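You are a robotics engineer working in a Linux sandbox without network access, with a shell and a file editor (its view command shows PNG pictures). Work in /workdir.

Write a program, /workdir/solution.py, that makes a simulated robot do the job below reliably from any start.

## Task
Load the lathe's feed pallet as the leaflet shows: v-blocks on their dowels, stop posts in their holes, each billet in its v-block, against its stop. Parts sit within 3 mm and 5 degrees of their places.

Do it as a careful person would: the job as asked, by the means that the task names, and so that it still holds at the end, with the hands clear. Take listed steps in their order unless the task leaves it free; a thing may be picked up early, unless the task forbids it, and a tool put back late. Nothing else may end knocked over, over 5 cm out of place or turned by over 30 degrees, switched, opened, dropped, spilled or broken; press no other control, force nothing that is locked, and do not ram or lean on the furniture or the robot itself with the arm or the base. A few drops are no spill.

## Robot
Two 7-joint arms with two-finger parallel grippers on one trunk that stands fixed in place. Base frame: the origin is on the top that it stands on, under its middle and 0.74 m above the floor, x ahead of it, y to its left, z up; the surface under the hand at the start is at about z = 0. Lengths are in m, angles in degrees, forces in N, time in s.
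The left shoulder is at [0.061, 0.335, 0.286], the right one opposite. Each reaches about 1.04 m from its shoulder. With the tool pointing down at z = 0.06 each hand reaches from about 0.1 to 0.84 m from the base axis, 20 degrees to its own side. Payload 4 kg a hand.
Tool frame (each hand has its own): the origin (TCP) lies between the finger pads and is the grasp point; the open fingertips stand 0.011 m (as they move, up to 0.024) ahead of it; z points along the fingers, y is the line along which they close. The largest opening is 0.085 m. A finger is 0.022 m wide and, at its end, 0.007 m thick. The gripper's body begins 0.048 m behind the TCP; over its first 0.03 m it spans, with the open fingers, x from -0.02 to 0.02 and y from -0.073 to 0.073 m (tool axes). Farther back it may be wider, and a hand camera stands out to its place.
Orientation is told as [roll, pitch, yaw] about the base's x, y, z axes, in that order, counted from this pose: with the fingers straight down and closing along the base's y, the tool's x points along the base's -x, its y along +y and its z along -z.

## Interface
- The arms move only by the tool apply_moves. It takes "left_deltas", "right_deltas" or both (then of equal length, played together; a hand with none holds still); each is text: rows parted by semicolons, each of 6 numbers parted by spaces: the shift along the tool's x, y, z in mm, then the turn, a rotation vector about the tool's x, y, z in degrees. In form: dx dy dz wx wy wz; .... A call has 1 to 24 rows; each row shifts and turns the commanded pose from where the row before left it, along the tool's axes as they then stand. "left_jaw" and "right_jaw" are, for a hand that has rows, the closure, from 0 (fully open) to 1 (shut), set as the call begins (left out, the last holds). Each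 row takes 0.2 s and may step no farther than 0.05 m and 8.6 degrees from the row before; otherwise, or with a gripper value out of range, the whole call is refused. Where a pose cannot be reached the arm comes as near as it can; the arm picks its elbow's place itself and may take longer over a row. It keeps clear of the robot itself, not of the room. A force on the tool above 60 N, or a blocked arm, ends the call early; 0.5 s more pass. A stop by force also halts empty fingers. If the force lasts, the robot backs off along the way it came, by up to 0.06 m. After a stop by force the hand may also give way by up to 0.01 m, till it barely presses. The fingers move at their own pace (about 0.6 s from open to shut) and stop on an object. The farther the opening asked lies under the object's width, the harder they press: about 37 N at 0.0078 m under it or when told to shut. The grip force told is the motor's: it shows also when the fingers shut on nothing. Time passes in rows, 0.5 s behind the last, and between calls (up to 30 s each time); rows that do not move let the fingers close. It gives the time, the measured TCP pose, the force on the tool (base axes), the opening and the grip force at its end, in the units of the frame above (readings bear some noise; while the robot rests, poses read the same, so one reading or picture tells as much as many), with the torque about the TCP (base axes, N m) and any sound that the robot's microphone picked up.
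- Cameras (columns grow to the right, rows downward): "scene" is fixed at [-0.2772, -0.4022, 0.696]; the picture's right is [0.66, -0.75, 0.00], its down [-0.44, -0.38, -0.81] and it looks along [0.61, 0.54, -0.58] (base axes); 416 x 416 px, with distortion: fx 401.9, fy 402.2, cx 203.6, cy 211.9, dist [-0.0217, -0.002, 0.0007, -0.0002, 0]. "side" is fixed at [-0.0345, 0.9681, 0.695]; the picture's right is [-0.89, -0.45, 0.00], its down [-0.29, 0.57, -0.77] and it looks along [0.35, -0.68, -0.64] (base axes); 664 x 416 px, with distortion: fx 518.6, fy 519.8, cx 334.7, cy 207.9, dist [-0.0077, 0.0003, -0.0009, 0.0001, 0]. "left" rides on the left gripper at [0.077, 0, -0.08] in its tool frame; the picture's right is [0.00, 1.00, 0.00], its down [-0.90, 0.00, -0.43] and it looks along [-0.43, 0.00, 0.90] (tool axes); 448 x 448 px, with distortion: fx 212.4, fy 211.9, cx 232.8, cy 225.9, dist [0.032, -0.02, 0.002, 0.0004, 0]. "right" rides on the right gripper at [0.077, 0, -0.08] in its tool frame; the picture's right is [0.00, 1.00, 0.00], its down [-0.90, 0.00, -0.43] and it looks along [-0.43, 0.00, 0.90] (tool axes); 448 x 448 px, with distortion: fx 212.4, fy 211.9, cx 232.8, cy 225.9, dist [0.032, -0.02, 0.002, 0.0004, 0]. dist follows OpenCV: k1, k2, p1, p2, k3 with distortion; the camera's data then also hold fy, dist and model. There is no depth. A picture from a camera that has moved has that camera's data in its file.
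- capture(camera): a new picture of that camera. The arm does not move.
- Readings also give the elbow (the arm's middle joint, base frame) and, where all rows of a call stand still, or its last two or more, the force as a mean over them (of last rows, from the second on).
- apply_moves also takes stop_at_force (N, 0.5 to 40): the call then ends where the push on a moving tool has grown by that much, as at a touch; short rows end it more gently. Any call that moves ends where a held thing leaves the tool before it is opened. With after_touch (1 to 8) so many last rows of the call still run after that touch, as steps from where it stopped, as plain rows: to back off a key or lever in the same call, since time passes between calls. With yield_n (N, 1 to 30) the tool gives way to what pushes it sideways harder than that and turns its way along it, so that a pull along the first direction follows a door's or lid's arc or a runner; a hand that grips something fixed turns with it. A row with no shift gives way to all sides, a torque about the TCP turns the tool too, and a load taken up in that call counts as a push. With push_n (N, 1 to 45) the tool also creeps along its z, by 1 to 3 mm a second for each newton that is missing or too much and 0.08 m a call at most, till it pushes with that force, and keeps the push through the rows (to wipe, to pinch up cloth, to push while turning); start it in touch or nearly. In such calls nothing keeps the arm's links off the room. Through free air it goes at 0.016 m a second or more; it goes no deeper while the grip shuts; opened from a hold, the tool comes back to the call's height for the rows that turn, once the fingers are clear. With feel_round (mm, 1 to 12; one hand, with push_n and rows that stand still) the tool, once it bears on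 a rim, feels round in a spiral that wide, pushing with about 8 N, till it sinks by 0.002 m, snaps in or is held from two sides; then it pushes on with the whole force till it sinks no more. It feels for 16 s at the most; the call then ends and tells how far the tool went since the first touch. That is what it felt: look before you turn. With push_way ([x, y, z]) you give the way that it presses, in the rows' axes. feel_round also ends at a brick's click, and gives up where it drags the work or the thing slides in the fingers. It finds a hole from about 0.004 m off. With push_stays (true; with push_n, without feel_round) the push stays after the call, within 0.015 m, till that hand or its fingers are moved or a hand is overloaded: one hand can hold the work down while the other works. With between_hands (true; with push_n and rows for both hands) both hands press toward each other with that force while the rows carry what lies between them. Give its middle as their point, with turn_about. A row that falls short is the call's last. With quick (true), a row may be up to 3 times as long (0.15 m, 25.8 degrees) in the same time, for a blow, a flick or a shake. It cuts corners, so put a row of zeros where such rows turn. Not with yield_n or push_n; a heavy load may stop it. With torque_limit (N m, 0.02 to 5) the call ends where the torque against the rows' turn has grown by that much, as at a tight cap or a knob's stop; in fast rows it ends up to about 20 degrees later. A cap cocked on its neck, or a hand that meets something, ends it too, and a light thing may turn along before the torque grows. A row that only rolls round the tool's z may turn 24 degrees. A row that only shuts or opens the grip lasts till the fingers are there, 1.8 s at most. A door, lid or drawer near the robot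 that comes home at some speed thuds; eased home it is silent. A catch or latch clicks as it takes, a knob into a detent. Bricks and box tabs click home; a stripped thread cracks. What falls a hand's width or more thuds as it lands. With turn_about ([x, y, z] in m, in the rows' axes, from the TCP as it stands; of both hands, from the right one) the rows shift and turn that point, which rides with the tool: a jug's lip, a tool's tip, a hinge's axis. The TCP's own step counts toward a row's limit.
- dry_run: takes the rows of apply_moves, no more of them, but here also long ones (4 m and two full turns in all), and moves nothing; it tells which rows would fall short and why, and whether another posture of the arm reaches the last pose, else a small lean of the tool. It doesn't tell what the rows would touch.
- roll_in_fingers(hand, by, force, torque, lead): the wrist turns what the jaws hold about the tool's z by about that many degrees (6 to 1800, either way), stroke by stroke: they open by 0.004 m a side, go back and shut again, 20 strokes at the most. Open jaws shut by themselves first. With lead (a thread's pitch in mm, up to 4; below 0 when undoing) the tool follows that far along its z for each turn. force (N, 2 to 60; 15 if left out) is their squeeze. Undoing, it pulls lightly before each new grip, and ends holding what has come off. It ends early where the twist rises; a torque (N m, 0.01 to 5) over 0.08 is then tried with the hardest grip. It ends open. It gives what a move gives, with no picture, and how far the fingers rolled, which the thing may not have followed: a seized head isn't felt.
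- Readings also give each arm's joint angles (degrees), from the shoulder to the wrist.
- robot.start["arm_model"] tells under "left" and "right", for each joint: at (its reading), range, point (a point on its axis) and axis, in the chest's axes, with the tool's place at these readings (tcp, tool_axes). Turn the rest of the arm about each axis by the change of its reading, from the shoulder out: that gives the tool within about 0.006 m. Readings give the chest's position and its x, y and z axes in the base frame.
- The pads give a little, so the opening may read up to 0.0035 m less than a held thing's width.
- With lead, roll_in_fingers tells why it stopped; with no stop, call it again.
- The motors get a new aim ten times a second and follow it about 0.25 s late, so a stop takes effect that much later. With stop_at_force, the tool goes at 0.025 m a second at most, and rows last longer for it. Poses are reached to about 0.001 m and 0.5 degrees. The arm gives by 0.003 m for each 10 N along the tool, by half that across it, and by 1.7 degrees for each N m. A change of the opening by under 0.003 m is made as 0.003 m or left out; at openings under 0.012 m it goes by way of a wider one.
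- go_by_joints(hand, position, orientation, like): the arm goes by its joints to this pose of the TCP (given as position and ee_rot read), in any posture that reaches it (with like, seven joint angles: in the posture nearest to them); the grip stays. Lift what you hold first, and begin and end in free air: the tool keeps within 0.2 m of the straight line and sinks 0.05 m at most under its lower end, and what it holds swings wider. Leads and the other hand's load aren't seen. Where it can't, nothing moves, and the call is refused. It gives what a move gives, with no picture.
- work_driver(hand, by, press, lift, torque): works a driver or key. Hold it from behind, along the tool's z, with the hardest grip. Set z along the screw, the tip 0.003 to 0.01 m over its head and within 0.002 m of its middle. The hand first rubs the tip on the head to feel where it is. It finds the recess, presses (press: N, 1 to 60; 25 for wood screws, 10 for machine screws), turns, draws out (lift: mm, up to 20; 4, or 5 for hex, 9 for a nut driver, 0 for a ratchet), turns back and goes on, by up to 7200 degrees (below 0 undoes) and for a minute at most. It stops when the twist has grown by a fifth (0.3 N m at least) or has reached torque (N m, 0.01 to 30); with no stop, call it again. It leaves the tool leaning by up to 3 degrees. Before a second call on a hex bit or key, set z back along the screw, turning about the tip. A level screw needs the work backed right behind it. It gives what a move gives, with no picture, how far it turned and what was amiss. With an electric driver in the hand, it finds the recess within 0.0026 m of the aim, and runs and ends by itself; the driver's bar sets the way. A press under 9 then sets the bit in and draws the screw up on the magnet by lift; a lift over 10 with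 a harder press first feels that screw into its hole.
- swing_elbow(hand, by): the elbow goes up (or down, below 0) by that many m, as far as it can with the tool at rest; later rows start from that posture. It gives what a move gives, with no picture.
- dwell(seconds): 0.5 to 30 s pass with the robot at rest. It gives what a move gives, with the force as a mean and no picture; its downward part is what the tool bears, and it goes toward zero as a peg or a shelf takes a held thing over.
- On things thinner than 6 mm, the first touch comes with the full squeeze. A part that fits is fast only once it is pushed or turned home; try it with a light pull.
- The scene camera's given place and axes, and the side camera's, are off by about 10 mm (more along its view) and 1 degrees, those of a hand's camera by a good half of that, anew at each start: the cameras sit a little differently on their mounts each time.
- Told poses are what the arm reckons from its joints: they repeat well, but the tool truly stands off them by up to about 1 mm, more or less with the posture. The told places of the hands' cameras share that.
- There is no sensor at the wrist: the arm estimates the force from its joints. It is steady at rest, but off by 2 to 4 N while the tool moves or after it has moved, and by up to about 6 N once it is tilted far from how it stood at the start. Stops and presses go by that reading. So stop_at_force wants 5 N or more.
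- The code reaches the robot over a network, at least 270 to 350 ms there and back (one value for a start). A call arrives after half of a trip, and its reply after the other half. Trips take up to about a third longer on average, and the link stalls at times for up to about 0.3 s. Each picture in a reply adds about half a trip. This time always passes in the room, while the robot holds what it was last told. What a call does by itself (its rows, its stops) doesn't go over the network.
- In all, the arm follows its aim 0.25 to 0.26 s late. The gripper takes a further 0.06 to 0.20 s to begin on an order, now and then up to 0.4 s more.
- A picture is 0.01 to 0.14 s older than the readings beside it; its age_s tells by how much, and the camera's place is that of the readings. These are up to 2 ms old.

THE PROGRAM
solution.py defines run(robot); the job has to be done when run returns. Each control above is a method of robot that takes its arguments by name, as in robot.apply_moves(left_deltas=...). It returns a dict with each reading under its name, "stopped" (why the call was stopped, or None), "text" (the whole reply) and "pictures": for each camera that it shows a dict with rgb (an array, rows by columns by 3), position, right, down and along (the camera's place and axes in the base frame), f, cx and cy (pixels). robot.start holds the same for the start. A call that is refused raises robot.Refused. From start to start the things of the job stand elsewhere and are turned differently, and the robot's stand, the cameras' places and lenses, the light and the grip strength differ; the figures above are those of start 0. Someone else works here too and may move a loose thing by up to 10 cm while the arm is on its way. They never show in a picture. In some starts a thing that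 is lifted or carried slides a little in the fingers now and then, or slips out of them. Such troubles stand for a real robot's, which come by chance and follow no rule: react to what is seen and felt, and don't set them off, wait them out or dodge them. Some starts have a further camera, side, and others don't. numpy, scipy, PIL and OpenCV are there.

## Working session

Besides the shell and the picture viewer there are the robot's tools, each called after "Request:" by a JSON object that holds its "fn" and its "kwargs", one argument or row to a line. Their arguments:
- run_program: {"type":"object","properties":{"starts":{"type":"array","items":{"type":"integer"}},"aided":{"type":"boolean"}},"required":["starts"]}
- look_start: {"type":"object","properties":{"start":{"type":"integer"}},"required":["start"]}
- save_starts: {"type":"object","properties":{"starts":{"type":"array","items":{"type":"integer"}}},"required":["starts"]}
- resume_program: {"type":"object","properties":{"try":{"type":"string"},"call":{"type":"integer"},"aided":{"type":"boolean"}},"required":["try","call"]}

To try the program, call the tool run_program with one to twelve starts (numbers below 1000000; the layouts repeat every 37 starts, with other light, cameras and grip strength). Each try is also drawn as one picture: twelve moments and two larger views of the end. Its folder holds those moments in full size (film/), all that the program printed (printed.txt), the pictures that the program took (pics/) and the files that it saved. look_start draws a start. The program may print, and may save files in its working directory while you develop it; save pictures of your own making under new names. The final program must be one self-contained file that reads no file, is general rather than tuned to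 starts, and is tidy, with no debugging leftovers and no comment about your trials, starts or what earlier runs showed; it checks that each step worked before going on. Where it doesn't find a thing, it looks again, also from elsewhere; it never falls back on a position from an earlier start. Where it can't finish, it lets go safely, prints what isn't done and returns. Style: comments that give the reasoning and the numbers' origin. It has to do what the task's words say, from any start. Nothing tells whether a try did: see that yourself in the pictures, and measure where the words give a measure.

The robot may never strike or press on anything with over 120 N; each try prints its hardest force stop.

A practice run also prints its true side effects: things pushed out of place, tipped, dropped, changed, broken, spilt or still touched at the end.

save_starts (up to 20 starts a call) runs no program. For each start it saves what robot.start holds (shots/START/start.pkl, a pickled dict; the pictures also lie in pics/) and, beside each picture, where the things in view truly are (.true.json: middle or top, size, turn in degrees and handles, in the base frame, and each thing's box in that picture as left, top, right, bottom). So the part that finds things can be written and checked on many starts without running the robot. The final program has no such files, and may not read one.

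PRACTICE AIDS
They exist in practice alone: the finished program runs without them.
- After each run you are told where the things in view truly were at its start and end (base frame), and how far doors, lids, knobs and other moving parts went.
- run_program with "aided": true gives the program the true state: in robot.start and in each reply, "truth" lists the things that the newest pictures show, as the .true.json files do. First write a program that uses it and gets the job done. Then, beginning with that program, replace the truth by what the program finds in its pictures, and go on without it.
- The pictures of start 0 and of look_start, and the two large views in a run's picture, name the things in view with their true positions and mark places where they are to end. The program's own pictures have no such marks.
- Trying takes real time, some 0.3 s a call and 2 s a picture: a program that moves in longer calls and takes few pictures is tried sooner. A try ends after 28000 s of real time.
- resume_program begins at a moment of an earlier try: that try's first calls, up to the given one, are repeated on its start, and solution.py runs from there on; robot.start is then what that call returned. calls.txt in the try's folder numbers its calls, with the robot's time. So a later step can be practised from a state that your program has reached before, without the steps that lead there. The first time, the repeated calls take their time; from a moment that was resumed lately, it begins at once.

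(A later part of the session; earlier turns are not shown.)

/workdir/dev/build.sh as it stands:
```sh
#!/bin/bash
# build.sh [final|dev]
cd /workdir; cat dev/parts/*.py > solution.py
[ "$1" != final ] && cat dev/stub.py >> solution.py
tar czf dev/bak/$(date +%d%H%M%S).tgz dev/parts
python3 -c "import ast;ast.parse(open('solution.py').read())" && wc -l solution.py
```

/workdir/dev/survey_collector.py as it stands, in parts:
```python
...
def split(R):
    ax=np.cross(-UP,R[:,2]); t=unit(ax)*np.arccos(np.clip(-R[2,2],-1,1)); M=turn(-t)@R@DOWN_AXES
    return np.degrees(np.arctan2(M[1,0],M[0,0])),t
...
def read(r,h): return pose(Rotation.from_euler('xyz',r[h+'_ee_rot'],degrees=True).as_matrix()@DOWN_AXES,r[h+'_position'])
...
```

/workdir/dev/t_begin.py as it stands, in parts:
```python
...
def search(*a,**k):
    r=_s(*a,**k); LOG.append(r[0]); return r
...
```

```bash
cd /workdir; cat dev/stub.py; cat dev/rec.py; cat dev/pics.py; cat dev/sub.py; cat dev/mont.py; cat runs/029_start1044/printed.txt; echo ----; cat runs/029_start1040/printed.txt
```

```text
# ---- DEV OVERLAY
import pickle, traceback, sys, time as _time
class Rec:
    def __init__(s, r):
        s.r = r; s.start = r.start; s.Refused = r.Refused; s.calls = []; s.truth = r.start.get('truth'); s.time = 0; s.known = {}
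    def __getattr__(s, n):
        def f(**k):
            rep = getattr(s.r, n)(**k)
            s.calls.append((n, k, {a: ({c: {x: y for x, y in p.items() if x != 'rgb'} for c, p in b.items()} if a == 'pictures' and b else b) for a, b in rep.items()}))
            if rep.get('truth'): s.truth = rep['truth']
            s.time = rep.get('time', s.time)
            if rep.get('stopped') and 'as much as was asked' not in rep['stopped']: say('STOP', rep['stopped'][:300])
            snd = [l for l in (rep.get('text') or '').split('\n') if 'sound' in l.lower() or 'heard' in l.lower()]
            if snd: say('SOUND', snd[0][:150])
            return rep
        return f
def f3(v, k=1000): return '(' + ' '.join('%.1f' % (x * k) for x in v) + ')'
def say(*a): print('%d %.0fs' % (len(REC.calls), REC.time), *a, file=LOGF, flush=True)
def terr(th, pose):
    ts = [t for t in REC.truth or [] if th.name[:6] in t['name']]
    if pose is None or not ts: return ''
    c = carry(pose, th.shape.middle); t = min(ts, key=lambda t: norm(np.array(t['centre']) - c))
    return 'err' + f3(c - np.array(t['centre'])) + ' tilt %s' % t.get('tilt')
def hook(cls, name, after=None, before=None):
    old = getattr(cls, name)
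    def new(self, *a, **k):
        st = before(self, *a, **k) if before else None
        r = old(self, *a, **k)
        if after: after(self, r, st, *a, **k)
        return r
    setattr(cls, name, new)
_fp = fit_pose; LAST = []
def fit_pose(*a, **k):
    r = _fp(*a, **k); LAST.append(r); del LAST[:-4]; return r
_fm = fit_mount
def fit_mount(*a, **k):
    r = _fm(*a, **k); say('mount %.2f' % r[2], f3(twist(inv(CAMERA) @ r[0])[:3])); STATE['mounts'].append(r[0]); return r
_se = search
def search(th, *a, **k):
    r = _se(th, *a, **k); say('search', th.name, '%.2f' % r[0], 'None' if r[1] is None else f3(carry(r[1], th.shape.middle)) + ' up' + f3(r[1][2, :3], 1), terr(th, r[1])); return r
def moved(th, a, b): return 'moved' + f3(carry(b, th.shape.middle) - carry(a, th.shape.middle)) + '%.1fdeg' % apart(a, b)[1]
hook(Scene, 'refit', lambda s, r, st, p, *a: say('refit', p.name, '%.2f' % r, moved(p, st, LAST[-1][0]), terr(p, LAST[-1][0])), lambda s, p, *a: p.pose)
hook(Scene, 'check_pallet', lambda s, r, st, *a: say('pallet %.2f' % LAST[-1][1], moved(s.pallet, st, LAST[-1][0]), terr(s.pallet, s.pallet.pose)), lambda s, *a: s.pallet.pose)
hook(Job, 'measure_load', lambda s, r, st, arm, v: say('inhand', arm.load.name, '%.2f/%.2f' % (LAST[-2][1], LAST[-1][1]), moved(arm.load, st, arm.grip), terr(arm.load, v.hand @ arm.grip), 'gap %.1f' % (arm.gap * 1e3)), lambda s, arm, v: arm.grip)
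hook(Job, 'plan', lambda s, r, st, p, *a: say('plan', p.name, '%.2f' % r[0], *((r[1], to_polar(r[1], r[2]).round(2).tolist(), r[3:]) if r[0] < np.inf else ())))
hook(Scene, 'seated', lambda s, r, st, p, v: say('SEATED' if r else 'NOT SEATED', p.name, '%.1fmm %.1fdeg' % (p.offset(s.seat(p))[0] * 1e3, p.offset(s.seat(p))[1])))
hook(Scene, 'stop_gap', lambda s, r, st, p, v, g: say('stopgap', p.name, 'guess %.1f seen %.1f sup %.2f' % (g * 1e3, r[0] * 1e3, r[1]), terr(p, LAST[-1][0])))
hook(Scene, 'check', lambda s, r, st, p, v: r or say('GONE', p.name))
hook(Arm, 'feel_in', lambda s, r, st: say('FEEL', f3(s.pose[:3, 3] - st[:3, 3]), REC.calls[-1][2]['text'][:0], s.stopped), lambda s: s.pose)
def _true(s, r, st, arm, v):
    ts = [t for t in REC.truth or [] if arm.load.name[:6] in t['name']]
    if ts:
        c = carry(v.hand @ arm.grip0, arm.load.shape.middle); t = min(ts, key=lambda t: norm(t['centre'] - c)); d = t['centre'] - c
        if norm(d) > .002: say('TRUESLIDE', arm.load.name, 'world', f3(d), 'tool', f3(d @ v.hand[:3, :3]), 'tilt', t['tilt'], 'foot/top', t['foot_top_z'])
hook(Job, 'measure_load', _true)
hook(Job, 'take', lambda s, r, st, *a: setattr(s.working, 'grip0', s.working.grip.copy()))
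hook(Arm, 'fingers', lambda s, r, st, g: g == 0 and say('shut gap %.1f' % (s.gap * 1e3), 'F', f3(REC.calls[-1][2][s.side + '_ft_force'], 1), REC.calls[-1][2].get(s.side + '_grasp_force')))
def _line(s, r, st, goal, *a, **k):
    if k.get('stop_at_force'): say('guarded', 'free' if r else 'touch', 'off', f3(s.pose[:3, 3] - goal[:3, 3]), '%.1fdeg' % apart(s.pose, goal)[1], 'F', f3(REC.calls[-1][2][s.side + '_ft_force'], 1))
hook(Arm, 'line', _line)
hook(Job, 'inspect', None, lambda s: say('INSPECT'))
hook(Job, 'hunt', None, lambda s, p: say('HUNT', p.name))
hook(Job, 'drag', None, lambda s, p, w: say('DRAG', p.name, f3(w)))
hook(Job, 'set_aside', None, lambda s, a: say('ASIDE', a.load.name))
_ti = Trouble.__init__
def _trouble(s, *a): Exception.__init__(s, *a); say('TROUBLE', *a)
Trouble.__init__ = _trouble
def snap(job, tag, part):
    S = job.scene
    STATE['snaps'].append(dict(call=len(REC.calls), tag=tag, part=S.parts.index(part), pallet=S.pallet.pose, rack=S.rack.pose, leaflets=[T for s, T in S.fixtures if s is LEAFLET],
        parts=[(p.pose, p.done, p.held, list(p.failures)) for p in S.parts], side=job.working.side, grip=job.working.grip, grip0=getattr(job.working, 'grip0', None), width=job.working.width))
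_ji = Job.__init__
def _jinit(s, r): _ji(s, r); globals()['JOB'] = s
Job.__init__ = _jinit
hook(Job, 'measure_load', None, lambda s, arm, v: snap(s, 'inhand', arm.load))
hook(Job, 'plan', None, lambda s, p, *a: snap(s, 'plan', p))
hook(Job, 'hunt', None, lambda s, p: snap(s, 'hunt', p))
hook(Scene, 'seated', None, lambda s, p, v: snap(JOB, 'seated', p))
hook(Scene, 'refit', None, lambda s, p, *a: snap(JOB, 'refit', p))
_run = run; STATE = {'mounts': [], 'snaps': []}
def run(robot):
    global REC, LOGF
    REC = Rec(robot); LOGF = open('log.txt', 'w'); t0 = _time.process_time()
    try: _run(REC)
    except Exception: traceback.print_exc(file=sys.stdout); traceback.print_exc(file=LOGF)
    say('cpu %.0f' % (_time.process_time() - t0))
    pickle.dump(REC.calls, open('calls.pkl', 'wb')); pickle.dump(STATE, open('state.pkl', 'wb'))
exec(open('/workdir/dev/lib.py').read())
np.set_printoptions(suppress=True,precision=2,linewidth=160)
class Run:
    def __init__(s,run):
        s.d=glob.glob(f'/workdir/runs/{run}')[0]; s.C=pickle.load(open(s.d+'/calls.pkl','rb'))
        s.caps=[i+1 for i,c in enumerate(s.C) if c[0]=='capture']
        fs=sorted((f for f in glob.glob(s.d+'/pics/*.png') if '/000_' not in f),key=lambda f:int(f.split('/')[-1].split('_')[0]))
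        s.file=dict(zip(s.caps,fs)); s.M={h:Camera() for h in('left','right')}
        st=pickle.load(open(s.d+'/state.pkl','rb')); s.M['right'].mount,s.M['left'].mount=st['mounts'][0],st['mounts'][-1]
        s.log=open(s.d+'/log.txt').read().split('\n')
        for h in s.M: s.M[h].bench=bench_tones([v for v in map(s.view,s.caps[:8]) if v.side==h])
    def picture(s,i):
        n,k,r=s.C[i-1]; side=k['camera']; p=dict(r['pictures'][side]); p['rgb']=cv2.imread(s.file[i])[...,::-1]
        gap=next((c[2][side+'_finger_gap'] for c in s.C[i-2::-1] if side+'_finger_gap' in c[2]),.085)
        return p,gap,side,r.get('truth')
    def view(s,i):
        p,gap,side,t=s.picture(i); v=View(p,gap,s.M[side]); v.side=side; v.truth=t; v.i=i; v.gap=gap; return v
    def cap(s,i): return max(c for c in s.caps if c<=i)
    def show(s,idx,cols=4,sc=1): mont([s.file[s.cap(i)] for i in idx],cols,sc,labels=idx)
def near(v,name,pt=None):
    ts=[t for t in v.truth if name in t['name']]
    pt=carry(v.hand,np.array([0,0,.03])) if pt is None else pt
    return min(ts,key=lambda t:norm(np.array(t['centre'])-pt))
def cpose(t,shape):
    T=tpose(t); return shift(np.array(t['centre'])-carry(T,shape.middle))@T
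def scene_of(R):
    """Scene as begin() would have it, from the recorded views."""
    f=R.d+'/scene.pkl'; S=Scene()
    if not glob.glob(f):
        n=int([l for l in R.log if ' mount ' in l][-1].split()[0])
        V=[R.view(i) for i in R.caps if i<=n]
        assert S.find_fixtures(V[:8])
        S.pallet.pose=max((fit_pose(V[8:],S.pallet.shape,S.pallet.pose@turn(a*Z),(.005,.005,.001,0,0,1)) for a in (0,180)),key=lambda r:r[1])[0]
        S.refine_fixtures(V)
        for p in S.missing(): S.find(p,V,S.bench)
        pickle.dump((S.pallet.pose,S.rack.pose,[T for s,T in S.fixtures if s is LEAFLET],[p.pose for p in S.parts]),open(f,'wb'))
    S.pallet.pose,S.rack.pose,L,P=pickle.load(open(f,'rb')); S.furnish(L)
    for p,T in zip(S.parts,P): p.pose=T
    return S
class Fake:
    def __init__(s,R,i):
        s.start={}
        for c in R.C[:i]: s.start.update(c[2])
def arm_at(R,i,side):
    a=Arm(Fake(R,i),side); a.camera=R.M[side]; return a
def snaps(R,tag=None): return [s for s in pickle.load(open(R.d+'/state.pkl','rb'))['snaps'] if tag in (None,s['tag'])]
_S=[]
def restore(s):
    if not _S: _S.append(Scene())
    S=_S[0]; S.pallet.pose,S.rack.pose=s['pallet'],s['rack']; S.furnish(s['leaflets'])
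    for p,q in zip(S.parts,s['parts']): p.pose,p.done,p.held,p.failures=q
    return S,S.parts[s['part']]
exec(open('/workdir/dev/lib.py').read())
np.set_printoptions(suppress=True,precision=3,linewidth=160)
class Pics:
    """Views of any run, from its pics folder alone (fingers taken as open)."""
    def __init__(s,run,n=None):
        s.d=glob.glob(f'/workdir/runs/{run}')[0]
        s.fs=sorted((f for f in glob.glob(s.d+'/pics/*.png') if '/000_' not in f),key=lambda f:int(f.split('/')[-1].split('_')[0]))
        s.M={h:Camera() for h in('left','right')}
        V=[s.view(i) for i in range(8)]
        for h in s.M: s.M[h].bench=bench_tones([v for v in V if v.side==h])
    def view(s,i,gap=.085):
        f=s.fs[i]; p=json.load(open(f[:-4]+'.json')); p['rgb']=cv2.imread(f)[...,::-1]
        if 'f' not in p: p['f']=p['fx']
        side=f[:-4].split('_')[-1]; v=View(p,gap,s.M[side]); v.side=side; v.file=f; return v
def begun(P,verbose=False):
    """Replay begin() up to the search for parts. Returns scene and views."""
    V=[P.view(i) for i in range(8)]; S=Scene(); k=8
    assert S.find_fixtures(V)
    for side in('right','left'):
        vs=[]
        for n in (4,2):
            while n and P.view(k).side==side: vs.append(P.view(k)); k+=1; n-=1
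            for flip in (0,180):
                m,pose,sup=fit_mount(vs,S.pallet.shape,S.pallet.pose@turn(flip*Z))
                if sup>.7: break
            if sup>.7: break
        P.M[side].mount,S.pallet.pose=m,pose; V+=vs
        if verbose: print(side,sup,twist(inv(CAMERA)@m))
    S.refine_fixtures(V)
    return S,V
def layout(run): return int(run.split('start')[-1])%37
def true_xy(run,name):
    name={'pallet':'pallet plate'}.get(name,name); T=truth(layout(run))
    if name=='post rack': return np.mean([t['centre'] for t in T if t['name']=='stop post'],0)[:2] if sum(t['name']=='stop post' for t in T)==5 else None
    return next((np.array(t['centre'][:2]) for t in T if t['name']==name),None)
def runs(first=17):
    r=sorted(d.split('/')[-1] for d in glob.glob('/workdir/runs/*') if int(d.split('/')[-1][:3])>=first and len(glob.glob(d+'/pics/*.png'))>=18)
    return list({x.split('start')[1]:x for x in r}.values())
def sub(p,pairs):
    p='/workdir/dev/parts/'+p if '/' not in p else p; s=open(p).read()
    for a,b in pairs:
        if isinstance(a,tuple): i=s.index(a[0]); j=s.index(a[1],i); s=s[:i]+b+s[j:]
        else:
            assert a in s,a; s=s.replace(a,b)
    open(p,'w').write(s)
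import cv2,sys,numpy as np
def mont(ims,cols,scale=1,out='dev/a.png',labels=None):
    o=[]
    for i,a in enumerate(ims):
        if isinstance(a,str): a=cv2.imread(a)
        a=cv2.resize(a,None,fx=scale,fy=scale,interpolation=cv2.INTER_CUBIC if scale>1 else cv2.INTER_AREA)
        if labels: cv2.putText(a,str(labels[i]),(3,16),0,0.55,(0,0,255),2)
        o.append(a)
    H=max(a.shape[0] for a in o);W=max(a.shape[1] for a in o)
    o=[cv2.copyMakeBorder(a,0,H-a.shape[0],0,W-a.shape[1],0) for a in o]
    while len(o)%cols:o.append(np.zeros_like(o[0]))
    cv2.imwrite(out,np.vstack([np.hstack(o[i:i+cols]) for i in range(0,len(o),cols)]))
if __name__=='__main__':
    f=sys.argv[3:]; mont(f,int(sys.argv[1]),float(sys.argv[2]),labels=[x.split('/')[-1][:-4] for x in f])
The pallet is loaded.
----
Trouble: lifting the copper billet, the hand was stopped in row 7 (right hand): the held thing left the tool; the commanded pose is now the measured one.
The pallet is loaded.
```

```bash
cd /workdir; dev/build.sh dev
```

```text
1971 solution.py
```

Request:
{"fn": "run_program", "kwargs": {
  "starts": [1044,1040],
  "aided": true
}}

```text
start 1044: the program ran to its end; ended at 919 s after 450 calls; force stops 0; side effects: none; picture: runs/032_start1044/film.png
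truly, at the start (base frame, m): pallet plate middle [0.248, -0.018, 0.015], turned 71.0 degrees; blue v-block middle [0.557, 0.279, 0.017], turned 52.0 degrees; stop post middle [0.465, 0.088, 0.038], turned -90.0 degrees; aluminium billet middle [0.38, -0.31, 0.034], turned -90.0 degrees; green v-block middle [0.451, 0.355, 0.013], turned -71.0 degrees; stop post middle [0.465, 0.044, 0.038], turned -90.0 degrees; copper billet middle [0.442, -0.31, 0.024], turned -90.0 degrees; red v-block middle [0.625, 0.388, 0.016], turned 162.0 degrees; stop post middle [0.465, 0.0, 0.038], turned -90.0 degrees; nylon billet middle [0.256, -0.31, 0.031], turned -90.0 degrees; yellow v-block middle [0.332, 0.315, 0.014], turned 50.0 degrees; stop post middle [0.465, -0.044, 0.038], turned -90.0 degrees; steel billet middle [0.504, -0.176, 0.016], turned 93.0 degrees; white v-block middle [0.441, 0.223, 0.012], turned 1.0 degrees; stop post middle [0.465, -0.088, 0.038], turned -90.0 degrees; brass billet middle [0.318, -0.31, 0.022], turned -90.0 degrees
truly, at the end (base frame, m): pallet plate middle [0.248, -0.018, 0.015], turned 71.0 degrees; blue v-block middle [0.2, -0.162, 0.036], turned 71.0 degrees; stop post middle [0.236, 0.147, 0.039], turned -19.0 degrees; aluminium billet middle [0.2, -0.162, 0.065], turned -19.0 degrees; green v-block middle [0.226, -0.09, 0.032], turned -109.0 degrees; stop post middle [0.23, 0.069, 0.039], turned -19.0 degrees; copper billet middle [0.225, -0.09, 0.053], turned 161.0 degrees; red v-block middle [0.25, -0.019, 0.035], turned -109.0 degrees; stop post middle [0.186, 0.004, 0.039], turned -142.0 degrees; nylon billet middle [0.251, -0.019, 0.061], turned -19.0 degrees; yellow v-block middle [0.276, 0.053, 0.033], turned 71.0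 degrees; stop post middle [0.179, -0.074, 0.039], turned 40.0 degrees; steel billet middle [0.275, 0.054, 0.056], turned -19.0 degrees; white v-block middle [0.301, 0.125, 0.031], turned 71.0 degrees; stop post middle [0.136, -0.139, 0.039], turned -19.0 degrees; brass billet middle [0.301, 0.125, 0.051], turned -19.0 degrees
Trouble: lifting the copper billet, the hand was stopped in row 7 (right hand): the held thing left the tool; the commanded pose is now the measured one.
The pallet is loaded.

start 1040: the program ran to its end; ended at 902 s after 437 calls; force stops 0; side effects: none; picture: runs/032_start1040/film.png
truly, at the start (base frame, m): pallet plate middle [0.277, 0.112, 0.015], turned 102.0 degrees; blue v-block middle [0.401, 0.385, 0.017], turned -72.0 degrees; stop post middle [0.465, 0.188, 0.038], turned -90.0 degrees; aluminium billet middle [0.38, -0.21, 0.034], turned -90.0 degrees; green v-block middle [0.384, 0.559, 0.013], turned -26.0 degrees; stop post middle [0.465, 0.144, 0.038], turned -90.0 degrees; copper billet middle [0.473, -0.108, 0.014], turned -14.0 degrees; red v-block middle [0.513, 0.468, 0.016], turned -71.0 degrees; stop post middle [0.465, 0.1, 0.038], turned -90.0 degrees; nylon billet middle [0.256, -0.21, 0.031], turned -90.0 degrees; yellow v-block middle [0.183, 0.387, 0.014], turned 177.0 degrees; stop post middle [0.465, 0.056, 0.038], turned -90.0 degrees; steel billet middle [0.664, -0.193, 0.016], turned -135.0 degrees; white v-block middle [0.491, 0.276, 0.012], turned 125.0 degrees; stop post middle [0.465, 0.012, 0.038], turned -90.0 degrees; brass billet middle [0.318, -0.21, 0.022], turned -90.0 degrees
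truly, at the end (base frame, m): pallet plate middle [0.277, 0.112, 0.015], turned 102.0 degrees; blue v-block middle [0.311, -0.036, 0.036], turned -78.0 degrees; stop post middle [0.181, 0.247, 0.039], turned 42.0 degrees; aluminium billet middle [0.312, -0.036, 0.065], turned 12.0 degrees; green v-block middle [0.296, 0.038, 0.032], turned -78.0 degrees; stop post middle [0.217, 0.177, 0.039], turned 6.0 degrees; copper billet middle [0.295, 0.038, 0.053], turned 12.0 degrees; red v-block middle [0.28, 0.113, 0.035], turned -78.0 degrees; stop post middle [0.213, 0.099, 0.039], turned 162.0 degrees; nylon billet middle [0.28, 0.113, 0.061], turned -168.0 degrees; yellow v-block middle [0.264, 0.187, 0.033], turned 102.0 degrees; stop post middle [0.248, 0.028, 0.039], turned 133.0 degrees; steel billet middle [0.264, 0.187, 0.056], turned 12.0 degrees; white v-block middle [0.248, 0.261, 0.031], turned 102.0 degrees; stop post middle [0.245, -0.05, 0.039], turned 72.0 degrees; brass billet middle [0.249, 0.262, 0.051], turned 12.0 degrees
The pallet is loaded.
```

```bash
cd /workdir; cp dev/bak/final_2112.py solution.py; grep -E "SEATED|stopgap|INSPECT" runs/032_start1044/log.txt | tail -40; sed -n 375,470p runs/029_start1044/calls.txt | cut -c1-150; ls runs/029_start1044/pics/*.png | wc -l
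```

```text
374 733s SEATED copper billet 1.0mm 0.4deg
391 762s stopgap steel billet guess 5.5 seen 5.1 sup 0.82 err(0.5 1.0 -0.3) tilt 1
393 764s stopgap steel billet guess 0.7 seen 0.2 sup 0.80 err(0.4 0.3 -0.1) tilt 1
397 770s stopgap steel billet guess 0.0 seen 0.4 sup 0.84 err(0.8 0.4 -0.5) tilt 3
397 770s SEATED steel billet 1.2mm 0.2deg
397 770s INSPECT
404 794s SEATED stop post 2 1.1mm 0.8deg
404 794s stopgap aluminium billet guess 0.0 seen 0.8 sup 0.82 err(0.7 -0.2 0.0) tilt 5
404 794s SEATED aluminium billet 1.4mm 0.4deg
404 794s stopgap copper billet guess 0.0 seen -1.5 sup 0.70 err(-1.1 0.1 0.5) tilt 176
404 794s SEATED copper billet 3.0mm 0.0deg
411 819s SEATED stop post 3 0.8mm 1.0deg
411 819s SEATED stop post 4 1.1mm 0.6deg
411 819s SEATED stop post 5 1.1mm 0.8deg
411 819s stopgap nylon billet guess 0.0 seen 0.7 sup 0.91 err(0.8 0.8 0.6) tilt 3
411 819s SEATED nylon billet 2.4mm 0.5deg
411 819s stopgap brass billet guess 0.0 seen -1.0 sup 0.78 err(-0.8 0.9 -0.2) tilt 6
411 819s SEATED brass billet 2.4mm 0.7deg
411 819s stopgap steel billet guess 0.0 seen -2.5 sup 0.72 err(-1.2 0.7 -0.2) tilt 3
411 819s NOT SEATED steel billet 1.8mm 2.1deg
428 851s stopgap steel billet guess 5.0 seen 4.7 sup 0.80 err(-0.1 0.9 -0.2) tilt 3
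430 853s stopgap steel billet guess 0.4 seen 0.1 sup 0.78 err(0.6 0.3 -0.0) tilt 3
434 859s stopgap steel billet guess 0.0 seen -0.1 sup 0.85 err(0.6 0.2 -0.5) tilt 4
434 859s SEATED steel billet 0.6mm 0.2deg
434 859s INSPECT
441 883s SEATED stop post 1 1.3mm 0.9deg
441 883s SEATED stop post 2 1.1mm 0.8deg
441 883s stopgap aluminium billet guess 0.0 seen -0.6 sup 0.80 err(-0.8 0.0 0.4) tilt 7
441 883s SEATED aluminium billet 1.4mm 0.5deg
441 883s stopgap copper billet guess 0.0 seen -1.5 sup 0.71 err(-1.3 0.2 0.5) tilt 174
441 883s SEATED copper billet 3.2mm 0.2deg
448 908s SEATED stop post 3 1.3mm 1.1deg
448 908s SEATED stop post 4 0.9mm 0.3deg
448 908s SEATED stop post 5 1.0mm 1.6deg
448 908s stopgap nylon billet guess 0.0 seen 0.7 sup 0.91 err(0.9 0.8 0.8) tilt 4
448 908s SEATED nylon billet 0.9mm 0.7deg
448 908s stopgap brass billet guess 0.0 seen -1.1 sup 0.80 err(-0.9 0.9 0.1) tilt 7
448 908s SEATED brass billet 2.8mm 0.7deg
448 908s stopgap steel billet guess 0.0 seen -1.5 sup 0.73 err(-0.3 0.3 0.1) tilt 4
448 908s SEATED steel billet 2.4mm 2.7deg
375 725.8 s capture
376 727.8 s apply_moves
377 728.1 s capture
378 730.3 s apply_moves
379 732.3 s apply_moves
380 732.7 s capture
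381 734.3 s apply_moves
382 740.2 s apply_moves
383 743.0 s apply_moves
384 748.8 s apply_moves
385 752.6 s apply_moves
386 752.9 s capture
387 757.8 s apply_moves
388 758.1 s capture
389 764.5 s apply_moves
390 768.4 s apply_moves
391 774.1 s apply_moves
392 776.9 s apply_moves
393 777.3 s capture
394 782.1 s apply_moves
395 782.5 s capture
396 786.2 s apply_moves
397 786.6 s capture
398 788.6 s apply_moves
399 788.9 s capture
400 791.5 s apply_moves
401 793.7 s apply_moves
402 795.7 s apply_moves
403 798.0 s apply_moves
404 799.2 s apply_moves
405 799.6 s capture
406 801.7 s apply_moves
407 802.1 s capture
408 803.6 s apply_moves
409 804.9 s apply_moves
410 807.0 s apply_moves
411 808.3 s apply_moves
412 808.6 s capture
413 810.6 s apply_moves
414 811.0 s capture
415 812.5 s apply_moves
416 812.9 s capture
417 815.1 s apply_moves
418 817.1 s apply_moves
419 817.4 s capture
420 819.0 s apply_moves
421 822.8 s apply_moves
422 823.1 s capture
423 825.3 s apply_moves
424 825.6 s capture
425 828.2 s apply_moves
426 829.4 s apply_moves
427 831.6 s apply_moves
428 833.7 s apply_moves
429 835.9 s apply_moves
430 841.8 s apply_moves
431 843.2 s apply_moves
432 843.5 s capture
433 845.8 s apply_moves
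434 846.1 s capture
435 847.7 s apply_moves
436 848.9 s apply_moves
437 850.1 s apply_moves
438 851.4 s apply_moves
439 853.6 s apply_moves
440 854.8 s apply_moves
441 855.1 s capture
442 857.3 s apply_moves
443 857.6 s capture
444 859.8 s apply_moves
445 861.8 s apply_moves
446 862.2 s capture
447 863.6 s apply_moves
448 869.6 s apply_moves
449 872.5 s apply_moves
450 878.2 s apply_moves
451 882.1 s apply_moves
452 882.5 s capture
453 887.3 s apply_moves
454 887.7 s capture
455 894.2 s apply_moves
456 898.0 s apply_moves
457 903.8 s apply_moves
458 906.6 s apply_moves
459 907.0 s capture
460 911.9 s apply_moves
461 912.2 s capture
462 916.9 s apply_moves
463 917.2 s capture
464 919.3 s apply_moves
465 919.6 s capture
466 922.5 s apply_moves
467 924.7 s apply_moves
468 926.8 s apply_moves
469 929.0 s apply_moves
470 934.8 s apply_moves
184
```

```bash
cd /workdir; cat > dev/t_insp.py <<'E'
import glob,re,collections
import numpy as np
D=collections.defaultdict(list); NS=[]
for f in sorted(glob.glob('runs/0[23]*/log.txt')):
    if int(f[5:8])<22: continue
    L=open(f).read().split('\n'); insp=False; n0=None
    for i,l in enumerate(L):
        w=l.split()
        if len(w)<3: continue
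        if w[2]=='INSPECT': insp=True
        if w[2]=='plan': insp=False
        m=re.search(r'stopgap (\w+) billet guess 0.0 seen (\S+) sup (\S+)',l)
        if m and 'SEATED' in L[i+1]: D[(insp,m[1])].append(float(m[2]))
        if 'NOT SEATED' in l: NS.append((f[5:-8],insp,L[i-2][:90],L[i-1][:90],l))
for k in sorted(D): a=np.array(D[k]); print(k,len(a),'mean %.2f sd %.2f min %.1f max %.1f'%(a.mean(),a.std(),a.min(),a.max()))
for n in NS: print(n[0],n[1]); print('   ',n[2]); print('   ',n[3]); print('   ',n[4])
E
python3 dev/t_insp.py
```

```text
(False, 'aluminium') 24 mean -0.37 sd 0.55 min -2.1 max 0.7
(False, 'brass') 23 mean -0.27 sd 0.51 min -1.4 max 0.5
(False, 'copper') 24 mean -0.14 sd 0.32 min -0.6 max 0.6
(False, 'nylon') 22 mean 0.06 sd 0.40 min -0.4 max 1.4
(False, 'steel') 24 mean -0.32 sd 0.48 min -1.9 max 0.4
(True, 'aluminium') 27 mean -0.09 sd 0.62 min -1.2 max 2.1
(True, 'brass') 27 mean -0.16 sd 0.87 min -1.2 max 2.0
(True, 'copper') 27 mean -0.77 sd 0.70 min -3.2 max 0.3
(True, 'nylon') 27 mean 0.09 sd 0.58 min -0.9 max 1.5
(True, 'steel') 27 mean -0.49 sd 0.68 min -2.5 max 0.6
024_start227 True
    629 1258s refit aluminium billet 0.82 moved(-0.4 -0.6 -0.5)0.2deg err(-0.8 0.2 -1.1) tilt 
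    629 1258s stopgap aluminium billet guess 0.0 seen 2.1 sup 0.81 err(-2.7 0.5 -0.6) tilt 7
    629 1258s NOT SEATED aluminium billet 1.0mm 0.4deg
028_start1026 False
    300 583s refit aluminium billet 0.75 moved(2.2 0.2 0.1)0.4deg 
    300 583s stopgap aluminium billet guess 0.0 seen -2.1 sup 0.75 
    300 583s NOT SEATED aluminium billet 2.1mm 0.3deg
028_start1027 True
    441 860s refit brass billet 0.87 moved(1.5 0.9 -0.0)0.7deg 
    441 860s stopgap brass billet guess 0.0 seen 2.0 sup 0.78 
    441 860s NOT SEATED brass billet 2.8mm 0.6deg
028_start1029 True
    407 789s refit copper billet 0.76 moved(-0.1 0.6 -0.4)0.5deg 
    407 789s stopgap copper billet guess 0.0 seen -2.3 sup 0.74 
    407 789s NOT SEATED copper billet 1.7mm 0.4deg
028_start1053 False
    436 876s refit steel billet 0.64 moved(-0.0 -0.2 -1.3)0.9deg 
    436 876s stopgap steel billet guess 0.0 seen -1.9 sup 0.63 
    436 876s NOT SEATED steel billet 1.2mm 0.9deg
032_start1040 True
    399 817s refit copper billet 0.76 moved(-3.3 -0.3 0.1)0.7deg err(-2.0 -0.5 -0.8) tilt 4
    399 817s stopgap copper billet guess 0.0 seen -3.2 sup 0.74 err(-2.2 -0.9 0.0) tilt 4
    399 817s NOT SEATED copper billet 3.1mm 0.7deg
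032_start1044 True
    411 819s refit steel billet 0.75 moved(-2.4 0.5 0.6)2.2deg err(-0.5 0.5 -0.5) tilt 3
    411 819s stopgap steel billet guess 0.0 seen -2.5 sup 0.72 err(-1.2 0.7 -0.2) tilt 3
    411 819s NOT SEATED steel billet 1.8mm 2.1deg
```

```bash
cd /workdir; cat dev/parts/d_view.py; cat dev/parts/e_arm.py
```

```text
# -------------------------------------------------------------------- seeing

# The hand camera in the tool frame as the robot tells it; calibrate() finds the true offset.
CAMERA = shift(0.0772, 0, -0.080) @ turn(-25.52 * Y) @ turn(90 * Z)


class Camera:
    """What is learnt about a hand camera; its views share it, so that it holds for older ones too."""

    def __init__(self):
        self.mount = CAMERA             # its pose in the tool frame
        self.bench = np.zeros(3)        # the bench top's tones in its pictures


class View:
    """A hand camera's picture, with where the hand stood."""

    def __init__(self, picture, gap, camera):
        told = shift(picture["position"])
        axes = np.array([picture[k] for k in ("right", "down", "along")], float).T
        told[:3, :3] = Rotation.from_matrix(axes).as_matrix()
        self.hand = told @ inv(CAMERA)
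        self.camera = camera
        self.fingers = finger_shape(round(gap * 1000))
        self.focal = np.array([picture["f"], picture.get("fy", picture["f"])])
        self.centre = np.array([picture["cx"], picture["cy"]])
        self.dist = np.array(picture.get("dist", np.zeros(5)), float)
        self.rgb = cv2.GaussianBlur(np.asarray(picture["rgb"], np.float32), (0, 0), 0.5)
        # The gripper's body fills the picture from 36 degrees under its middle on.
        self.size = np.array([self.rgb.shape[1], min(self.rgb.shape[0], int(picture["cy"] + 0.73 * picture["f"]))])

    @property
    def eye(self):
        return self.hand @ self.camera.mount

    def pixels(self, points):
        """Where points of the camera's frame show."""
        x, y = (points[:, :2] / np.maximum(points[:, 2:], 1e-3)).T
        k1, k2, p1, p2, k3 = self.dist
        r = np.minimum(x * x + y * y, 2.5)          # the lens model holds only within the picture
        gain = 1 + r * (k1 + r * (k2 + r * k3))
        return self.centre + self.focal * np.c_[x * gain + 2 * p1 * x * y + p2 * (r + 2 * x * x),
                                                y * gain + 2 * p2 * x * y + p1 * (r + 2 * y * y)]

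    def project(self, points):
        return self.pixels(carry(inv(self.eye), points))

    def sees(self, points, others=()):
        """Which points of the base frame are in the picture and not behind fingers or others."""
        uv = self.project(points)
        seen = ((uv > 3) & (uv < self.size - 4)).all(1)
        eye = self.eye[:3, 3]
        for shape, T in [(self.fingers, self.hand), *others]:
            # only sight lines that pass through the thing's bounding sphere need the exact test
            toward, rays = carry(T, shape.middle) - eye, points - eye
            along = np.clip(rays @ toward / (rays * rays).sum(1), 0, 1)
            near = seen & (norm(rays * along[:, None] - toward, axis=1) < shape.radius + 0.002)
            if near.any():
                back = inv(T)
                seen[near] = ~shape.hides(carry(back, eye), carry(back, points[near]), 0.0012)
        return seen

    def open_pixels(self, others):
        """1 in the picture, but 0 on the fingers and on others."""
        mask = np.ones(self.size[::-1], np.uint8)
        for shape, T in [(self.fingers, self.hand), *others]:
            for skin in shape.skins:
                points = carry(inv(self.eye) @ T, skin)
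                points = points[points[:, 2] > 0.1 * norm(points, axis=1)]      # those before the lens
                if len(points):
                    cv2.fillConvexPoly(mask, cv2.convexHull(self.pixels(points).astype(np.int32)), 0)
        return cv2.erode(mask, np.ones((5, 5)), borderValue=0).astype(np.float32)


def sample(image, uv):
    """Image values at positions given as an array of rows by columns by 2."""
    return cv2.remap(image, np.asarray(uv, np.float32), None, cv2.INTER_LINEAR, None, cv2.BORDER_REPLICATE)


STEP = 0.5          # pixels between the samples across an edge
FEW = 15            # fewer visible edge points than this do not fix a pose


def edge_profiles(view, shape, placed, steps, others, reach):
    """Contrast across each visible model edge, and how each parameter would move that edge.

    placed is the shape's pose in the camera's frame; steps are the same after a
    small change of each parameter in turn.
    """
    eye = inv(placed)[:3, 3]
    edges = shape.outline(eye)
    edges = edges[~shape.hides(eye, edges[:, :3], -0.0005)]
    edges = edges[view.sees(carry(view.eye @ placed, edges[:, :3]), others)]
    if not len(edges):
        return np.empty((0, int(2 * reach / STEP) + 1)), np.empty((0, len(steps)))
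    points = edges[:, :3]
    uv = view.pixels(carry(placed, points))
    along = unit(view.pixels(carry(placed, points + 1e-4 * edges[:, 3:6])) - uv)
    across = along[:, ::-1] * [1, -1]
    sign = np.sign(((view.pixels(carry(placed, points + 1e-4 * edges[:, 6:])) - uv) * across).sum(1))
    offsets = np.arange(-reach - 3.5, reach + 3.5 + STEP / 2, STEP)
    line = uv[:, None] + offsets[:, None] * across[:, None]
    colours = sum(sample(view.rgb, line + k * along[:, None]) for k in (-1, 0, 1)) / 3
    # The rise over 2 pixels, less a share of the rise over 7, so that soft shadows and highlights drop out.
    rise = colours[:, 9:-5] - colours[:, 5:-9] - 0.22 * (colours[:, 14:] - colours[:, :-14])
    # Contrast is judged against the local brightness, so that dim and bright pictures read alike.
    contrast = norm(rise, axis=2) / (norm(colours, axis=2).mean(1, keepdims=True) + 60)
    contrast[sign[:, None] * rise.sum(2) < 0] = 0
    moves = np.array([((view.pixels(carry(T, points)) - uv) * across).sum(1) for T in steps]).T
    return contrast, moves


def strength(contrast):
    """0 for picture grain, near 1 for any real edge, so that no single edge outvotes the rest."""
    return contrast ** 2 / (contrast ** 2 + 0.035 ** 2)


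def peaks(contrast):
    """Strength of the edges in each profile: 0 except where the contrast is greatest."""
    return np.where(contrast >= maximum_filter(contrast, (1, 3)), strength(contrast), 0)


def best_guesses(contrast, moves, x, spread):
    """The three best different steps from x: many random ones, each pulled onto its nearest edges."""
    votes, rows = peaks(contrast).astype(np.float32), np.arange(len(contrast))
    offsets = STEP * (np.arange(votes.shape[1], dtype=np.float32) - votes.shape[1] // 2)
    tries = spread * np.random.default_rng(0).normal(size=(1500, len(x)))
    tries[0] = 0
    products = (moves[:, :, None] * moves[:, None]).reshape(len(moves), -1)
    for width, keep in ((max(2, offsets[-1] / 8), 150), (1.5, 60), (1.0, 30)):
        pulls = votes[:, None] * np.exp(-0.5 * ((offsets[:, None] - offsets) / width) ** 2)
        worth, nearest = pulls.max(2), offsets[pulls.argmax(2)]
        worth[:, [0, -1]] = 0
        for _ in range(3):
            index = np.clip(np.rint((tries @ moves.T - offsets[0]) / STEP), 0, len(offsets) - 1).astype(int)
            order = np.argsort(0.002 * ((x + tries) ** 2).sum(1) - worth[rows, index].mean(1))[:keep]
            weight, aim = worth[rows, index[order]] ** 2 / width ** 2, nearest[rows, index[order]]
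            normal = (weight @ products).reshape(-1, len(x), len(x)) + np.eye(len(x))
            tries = np.linalg.solve(normal, ((weight * aim) @ moves - x)[..., None])[..., 0]
        shifts = tries @ moves.T
        twin = np.triu(cdist(shifts, shifts) < 0.7 * np.sqrt(len(moves)), 1).any(0)
        tries = tries[~twin]
    return tries[:3]


def fit_edges(views, shape, place, count, others=(), search=True):
    """Fit parameters so that the shape's edges fall on edges of the pictures.

    place(parameters, view) is the shape's pose in that camera's frame.  The
    parameters are scaled so that 1 is their expected size.  Returns them and their
    support: the share of the visible edge points that found an edge, about 0.3 by chance.
    """
    def measure(x, reach):
        parts = [edge_profiles(v, shape, place(x, v), [place(x + 0.01 * e, v) for e in np.eye(count)],
                               others, reach) for v in views]
        return np.vstack([p[0] for p in parts]), np.vstack([p[1] for p in parts]) / 0.01

    def guesses(x, spread):
        moves = measure(x, 1)[1]
        if len(moves) < FEW:
            return []
        contrast, moves = measure(x, int(np.clip(2.5 * spread * np.median(norm(moves, axis=1)), 4, 30)))
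        return list(x + best_guesses(contrast, moves, x, spread))

    def polish(x):
        for width in (1.2, 0.7, 0.5):
            contrast, moves = measure(x, 3)
            if len(moves) < FEW:
                return x, 0.0
            before, here, after = contrast[:, :-2], contrast[:, 1:-1], contrast[:, 2:]
            offset = STEP * (np.arange(here.shape[1]) + 1
                             + (after - before) / np.maximum(2 * (2 * here - before - after), 1e-6)) - 3
            weight = peaks(contrast)[:, 1:-1]
            pick = (np.arange(len(here)), (weight / (1 + (offset / (2 * width)) ** 2)).argmax(1))
            offset, weight = np.clip(offset[pick], -4, 4), weight[pick]
            step = np.zeros(count)
            for _ in range(4):
                w = weight / (1 + ((offset - moves @ step) / width) ** 2) ** 2
                step = np.linalg.solve(moves.T @ (w[:, None] * moves) + np.eye(count), moves.T @ (w * offset) - x)
            x = x + step
        return x, np.mean(weight * np.exp(-((offset - moves @ step) / 1.3) ** 2))

    # The profiles hold only near where they were taken, so the search is repeated from its best result.
    fits = [polish(np.zeros(count))]
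    for spread in (1.2, 0.5) if search else ():
        start = fits[0][0] if spread < 1 else np.zeros(count)
        fits += [polish(x) for x in guesses(start, spread)[:3 if spread > 1 else 1]]
        fits.sort(key=lambda fit: 0.002 * fit[0] @ fit[0] - fit[1])
    return fits[0]


def fit_pose(views, shape, start, doubt, others=(), search=True, axes=None):
    """Refine a pose.  doubt is its uncertainty along and about axes (the base's if left out)."""
    free = np.flatnonzero(doubt)
    scale = np.diag(doubt)[free]
    frame = np.eye(4) if axes is None else axes.copy()
    frame[:3, 3] = carry(start, shape.middle)
    rest = inv(frame) @ start

    def moved(x):
        return frame @ untwist(x @ scale) @ rest

    back = {view: inv(view.eye) for view in views}
    x, support = fit_edges(views, shape, lambda x, v: back[v] @ moved(x), len(free), others, search)
    return moved(x), support


def fit_mount(views, shape, pose):
    """Where a camera sits on its hand, from its pictures of one level thing: (mount, pose, support).

    The told place is off by some 5 mm and 0.5 degrees, and by up to 20 mm along the view.
    """
    scale = np.array([0.005, 0.005, 0.006, 0.6, 0.6, 0.6, 0.004, 0.004, 0.0005, 1])
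    best = (CAMERA, pose, 0)
    for along in (0, 0.012, -0.012, 0.022, -0.022):
        def moved(x, start=CAMERA @ shift(along * Z)):
            return start @ untwist((x * scale)[:6]), pose @ untwist(np.r_[(x * scale)[6:9], 0, 0, x[9]])

        x, support = fit_edges(views, shape, lambda x, v: inv(v.hand @ moved(x)[0]) @ moved(x)[1], len(scale))
        if support > best[2]:
            best = (*moved(x), support)
        if support > 0.72:
            break
    return best


# ------------------------------------------------------------------ the arms
# The lengths are those of robot.start["arm_model"].

SHOULDER = {"left": np.array([0.06, 0.33, 0.2857]), "right": np.array([0.06, -0.33, 0.2857])}
MIRROR = {"left": 1, "right": -1}
OTHER = {"left": "right", "right": "left"}
UPPER_ARM, FOREARM, HAND = 0.4208, 0.3143, 0.3095
OPEN = 0.0853                           # the gap at a closure of 0; it falls in proportion
DOWN = np.diag([-1.0, 1, -1, 1])        # the tool's axes at roll, pitch and yaw 0
ROD = Shape(drum(0.06, -0.03, 0.35))    # about one link of an arm


class Trouble(Exception):
    """A step did not work as planned; the job goes on from what the pictures show."""


def posture(side, T):
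    """Joint angles, elbow and wrist for a tool pose, with the elbow straight up."""
    shoulder, fingers, s = SHOULDER[side], T[:3, 2], MIRROR[side]
    wrist = T[:3, 3] - HAND * fingers
    reach, out = norm(wrist - shoulder), unit(wrist - shoulder)
    hinge = unit(np.cross(Z, out))
    cosine = np.clip((UPPER_ARM ** 2 + reach ** 2 - FOREARM ** 2) / (2 * UPPER_ARM * reach), -1, 1)
    upper = cosine * out + np.sqrt(1 - cosine ** 2) * np.cross(out, hinge)
    elbow = shoulder + UPPER_ARM * upper
    fore = unit(wrist - elbow)
    bend = unit(np.cross(fore, fingers))
    angles = [-s * heading(out), angle_about(Z, upper, hinge), 0, angle_about(upper, fore, hinge),
              s * angle_about(hinge, bend, fore), angle_about(fore, fingers, bend),
              s * angle_about(-bend, T[:3, 1], fingers)]
    return np.array(angles), elbow, wrist


def strain(side, T):
    """0 for an easy pose, 1 at the edge of the joints' ranges, more where it is out of reach.

    The edges lie a little inside the ranges, and away from a straight elbow or
    wrist, where the arm could not move the tool in every direction.
    """
    q = posture(side, T)[0]
    return max(0, (abs(q[0]) - 140) / 25, (q[3] - 128) / 14, (45 - q[3]) / 27, (abs(q[4]) - 90) / 60,
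               (q[5] - 100) / 13, (30 - q[5]) / 16, (abs(q[6]) - 135) / 33)


def to_polar(side, T):
    """A pose as: the wrist's radius and bearing from the shoulder, the TCP's height, the
    tool's lean (a level rotation vector) and its spin, both seen along that bearing.

    Paths that are straight in these numbers stay within reach and never wind
    the last joint through its stop, which lies at a spin of 0 and 360.
    """
    angles, _, wrist = posture(side, T)
    out = wrist - SHOULDER[side]
    seen = turn(-heading(out) * Z) @ T
    lean = unit(np.cross(-Z, seen[:3, 2])) * np.degrees(np.arccos(np.clip(-seen[2, 2], -1, 1)))
    about = 180 - MIRROR[side] * angles[6]
    spin = about + wrap(heading((turn(-lean) @ seen @ DOWN)[:, 0]) - about)
    return np.array([norm(out[:2]), heading(out), T[2, 3], lean[0], lean[1], spin])


def from_polar(side, polar):
    radius, bearing, height, lean_x, lean_y, spin = polar
    swing = turn(bearing * Z)
    T = swing @ turn([lean_x, lean_y, 0]) @ turn(spin * Z) @ DOWN
    T[:3, 3] = SHOULDER[side] + radius * swing[:3, 0] + HAND * T[:3, 2]
    T[2, 3] = height
    return T


def pointing(side, point, height, spin):
    """A pose at a height that points the tool at a point of the bench, with the wrist within easy reach."""
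    out = (point - SHOULDER[side])[:2]
    radius = np.clip(norm(out), 0.32, 0.60)
    lean = np.degrees(np.arctan2(norm(out) - radius, height + HAND))
    return from_polar(side, (radius, heading(out), height, 0, -lean, spin))


def polar_path(side, stops, step):
    """Poses through the polar stops, at most step and 7 degrees apart (a row may have 8.6)."""
    poses = [from_polar(side, stops[0])]
    for a, b in zip(stops, stops[1:]):
        for count in itertools.count(1):
            leg = [from_polar(side, a + (b - a) * k / count) for k in range(count + 1)]
            gaps = np.array([apart(p, q) for p, q in zip(leg, leg[1:])])
            if (gaps <= (step, 7)).all():
                break
        poses += leg[1:] if gaps.max() > 1e-6 else []
    return poses[1:]


def link_points(side, T):
    """Points along the middle of the upper arm and the forearm.

    The arm picks its elbow's place itself: between straight up and swung
    outward, the farther the higher the last joint reads, by 40 degrees at most.
    """
    angles, elbow, wrist = posture(side, T)
    shoulder = SHOULDER[side]
    swing = -MIRROR[side] * np.clip(12 + 0.2 * angles[6], 0, 40) * unit(wrist - shoulder)
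    elbows = (elbow, shoulder + carry(turn(swing), elbow - shoulder))
    return np.vstack([np.r_[np.linspace(shoulder, e, 8)[4:], np.linspace(e, wrist, 7)[1:]] for e in elbows])


def arm_body(side, T):
    """An arm at a tool pose, as obstacles for the other one."""
    _, elbow, wrist = posture(side, T)
    ways = [unit(end - elbow) for end in (SHOULDER[side], wrist)]
    return [(hand_shape(85), T)] + [(ROD, shift(elbow) @ turn(180 * unit(way + Z))) for way in ways]


class Arm:
    """One arm, its gripper and its camera."""

    def __init__(self, robot, side):
        self.robot, self.side = robot, side
        self.camera = Camera()
        self.load = None                # the thing in the fingers
        self.grip = None                # its pose in the tool frame
        self.width = None               # and its width between the pads
        self.note(robot.start)
        self.aim = self.pose            # rows count from the commanded pose, so it is kept track of

    def note(self, reply):
        def reading(name):
            return np.array(reply[f"{self.side}_{name}"], float)
        self.pose = shift(reading("position"))
        self.pose[:3, :3] = Rotation.from_euler("xyz", reading("ee_rot"), degrees=True).as_matrix()
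        self.pose = self.pose @ DOWN
        self.gap = float(reading("finger_gap"))
        self.elbow = reading("elbow")
        self.stopped = reply.get("stopped")

    def follow(self, poses, gap=None, **options):
        """Go through poses, one row each.  Returns False where the call was stopped."""
        if gap is not None:
            options[f"{self.side}_jaw"] = float(np.clip(1 - gap / OPEN, 0, 1))
        for first in range(0, len(poses), 24):
            part = poses[first:first + 24]
            rows = [twist(inv(a) @ b) * [1000, 1000, 1000, 1, 1, 1] for a, b in zip([self.aim, *part], part)]
            options[f"{self.side}_deltas"] = ";".join(" ".join(f"{v:.3f}" for v in row) for row in rows)
            try:
                self.note(self.robot.apply_moves(**options))
            except self.robot.Refused as refusal:
                raise Trouble(f"a move of the {self.side} hand was refused: {refusal}") from refusal
            if self.stopped:
                self.aim = self.pose
                return False
            self.aim = part[-1]
        return True

    def line(self, goal, step=0.02, gap=None, **options):
        """Go straight to goal, and come to rest there."""
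        way = twist(inv(self.aim) @ goal)
        count = int(max(norm(way[:3]) / step, norm(way[3:]) / 6)) + 1
        poses = [self.aim @ untwist(way * k / count) for k in range(1, count + 1)]
        return self.follow(poses + [goal], gap, **options)

    def reach(self, goal, within=0.003):
        """Go straight to goal through free air, making up for the joints' friction and the load's weight."""
        for _ in range(4):
            distance, angle = apart(self.pose, goal)
            if distance < within and angle < 900 * within:      # 0.4 degrees are as good as 0.45 mm
                return
            self.aim = self.pose
            if not self.line(goal, 0.012):
                raise Trouble(f"the {self.side} hand was {self.stopped}")
        if apart(self.pose, goal)[0] > 0.004:
            raise Trouble(f"the {self.side} hand fell short")

    def fingers(self, gap):
        """Open or close; the still rows cover the gripper's delay and travel."""
        self.follow([self.aim] * 4, gap)

    def settle(self, height):
        """Press gently on down to a height, giving way sideways, so that a taper can lead the load in."""
        self.aim = self.pose
        self.line(shift(0, 0, height - self.pose[2, 3]) @ self.pose, 0.0015, yield_n=2, stop_at_force=10)
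        self.aim = self.pose

    def feel_in(self):
        """Feel round for a hole while pressing straight down."""
        self.follow([self.aim] * 2, push_n=8, feel_round=6, push_way=(-self.pose[2, :3]).tolist())
        self.aim = self.pose

    def holding(self):
        return self.gap > self.width - 0.005 and "left the" not in (self.stopped or "")

    def swing(self, goal):
        """Go by the joints, into the posture that posture() describes."""
        orientation = Rotation.from_matrix((goal @ DOWN)[:3, :3]).as_euler("xyz", degrees=True)
        self.note(self.robot.go_by_joints(hand=self.side, position=goal[:3, 3].tolist(),
                                          orientation=orientation.tolist(),
                                          like=posture(self.side, goal)[0].tolist()))
        self.aim = self.pose

    def raise_elbow(self):
        """Put the elbow back on top, if it has swung aside by more than some 15 degrees."""
        drop = posture(self.side, self.pose)[1][2] - self.elbow[2]
        if drop > 0.01:
            with suppress(self.robot.Refused):
                self.note(self.robot.swing_elbow(hand=self.side, by=float(drop)))
                self.aim = self.pose

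    def look(self):
        return View(self.robot.capture(camera=self.side)["pictures"][self.side], self.gap, self.camera)
```

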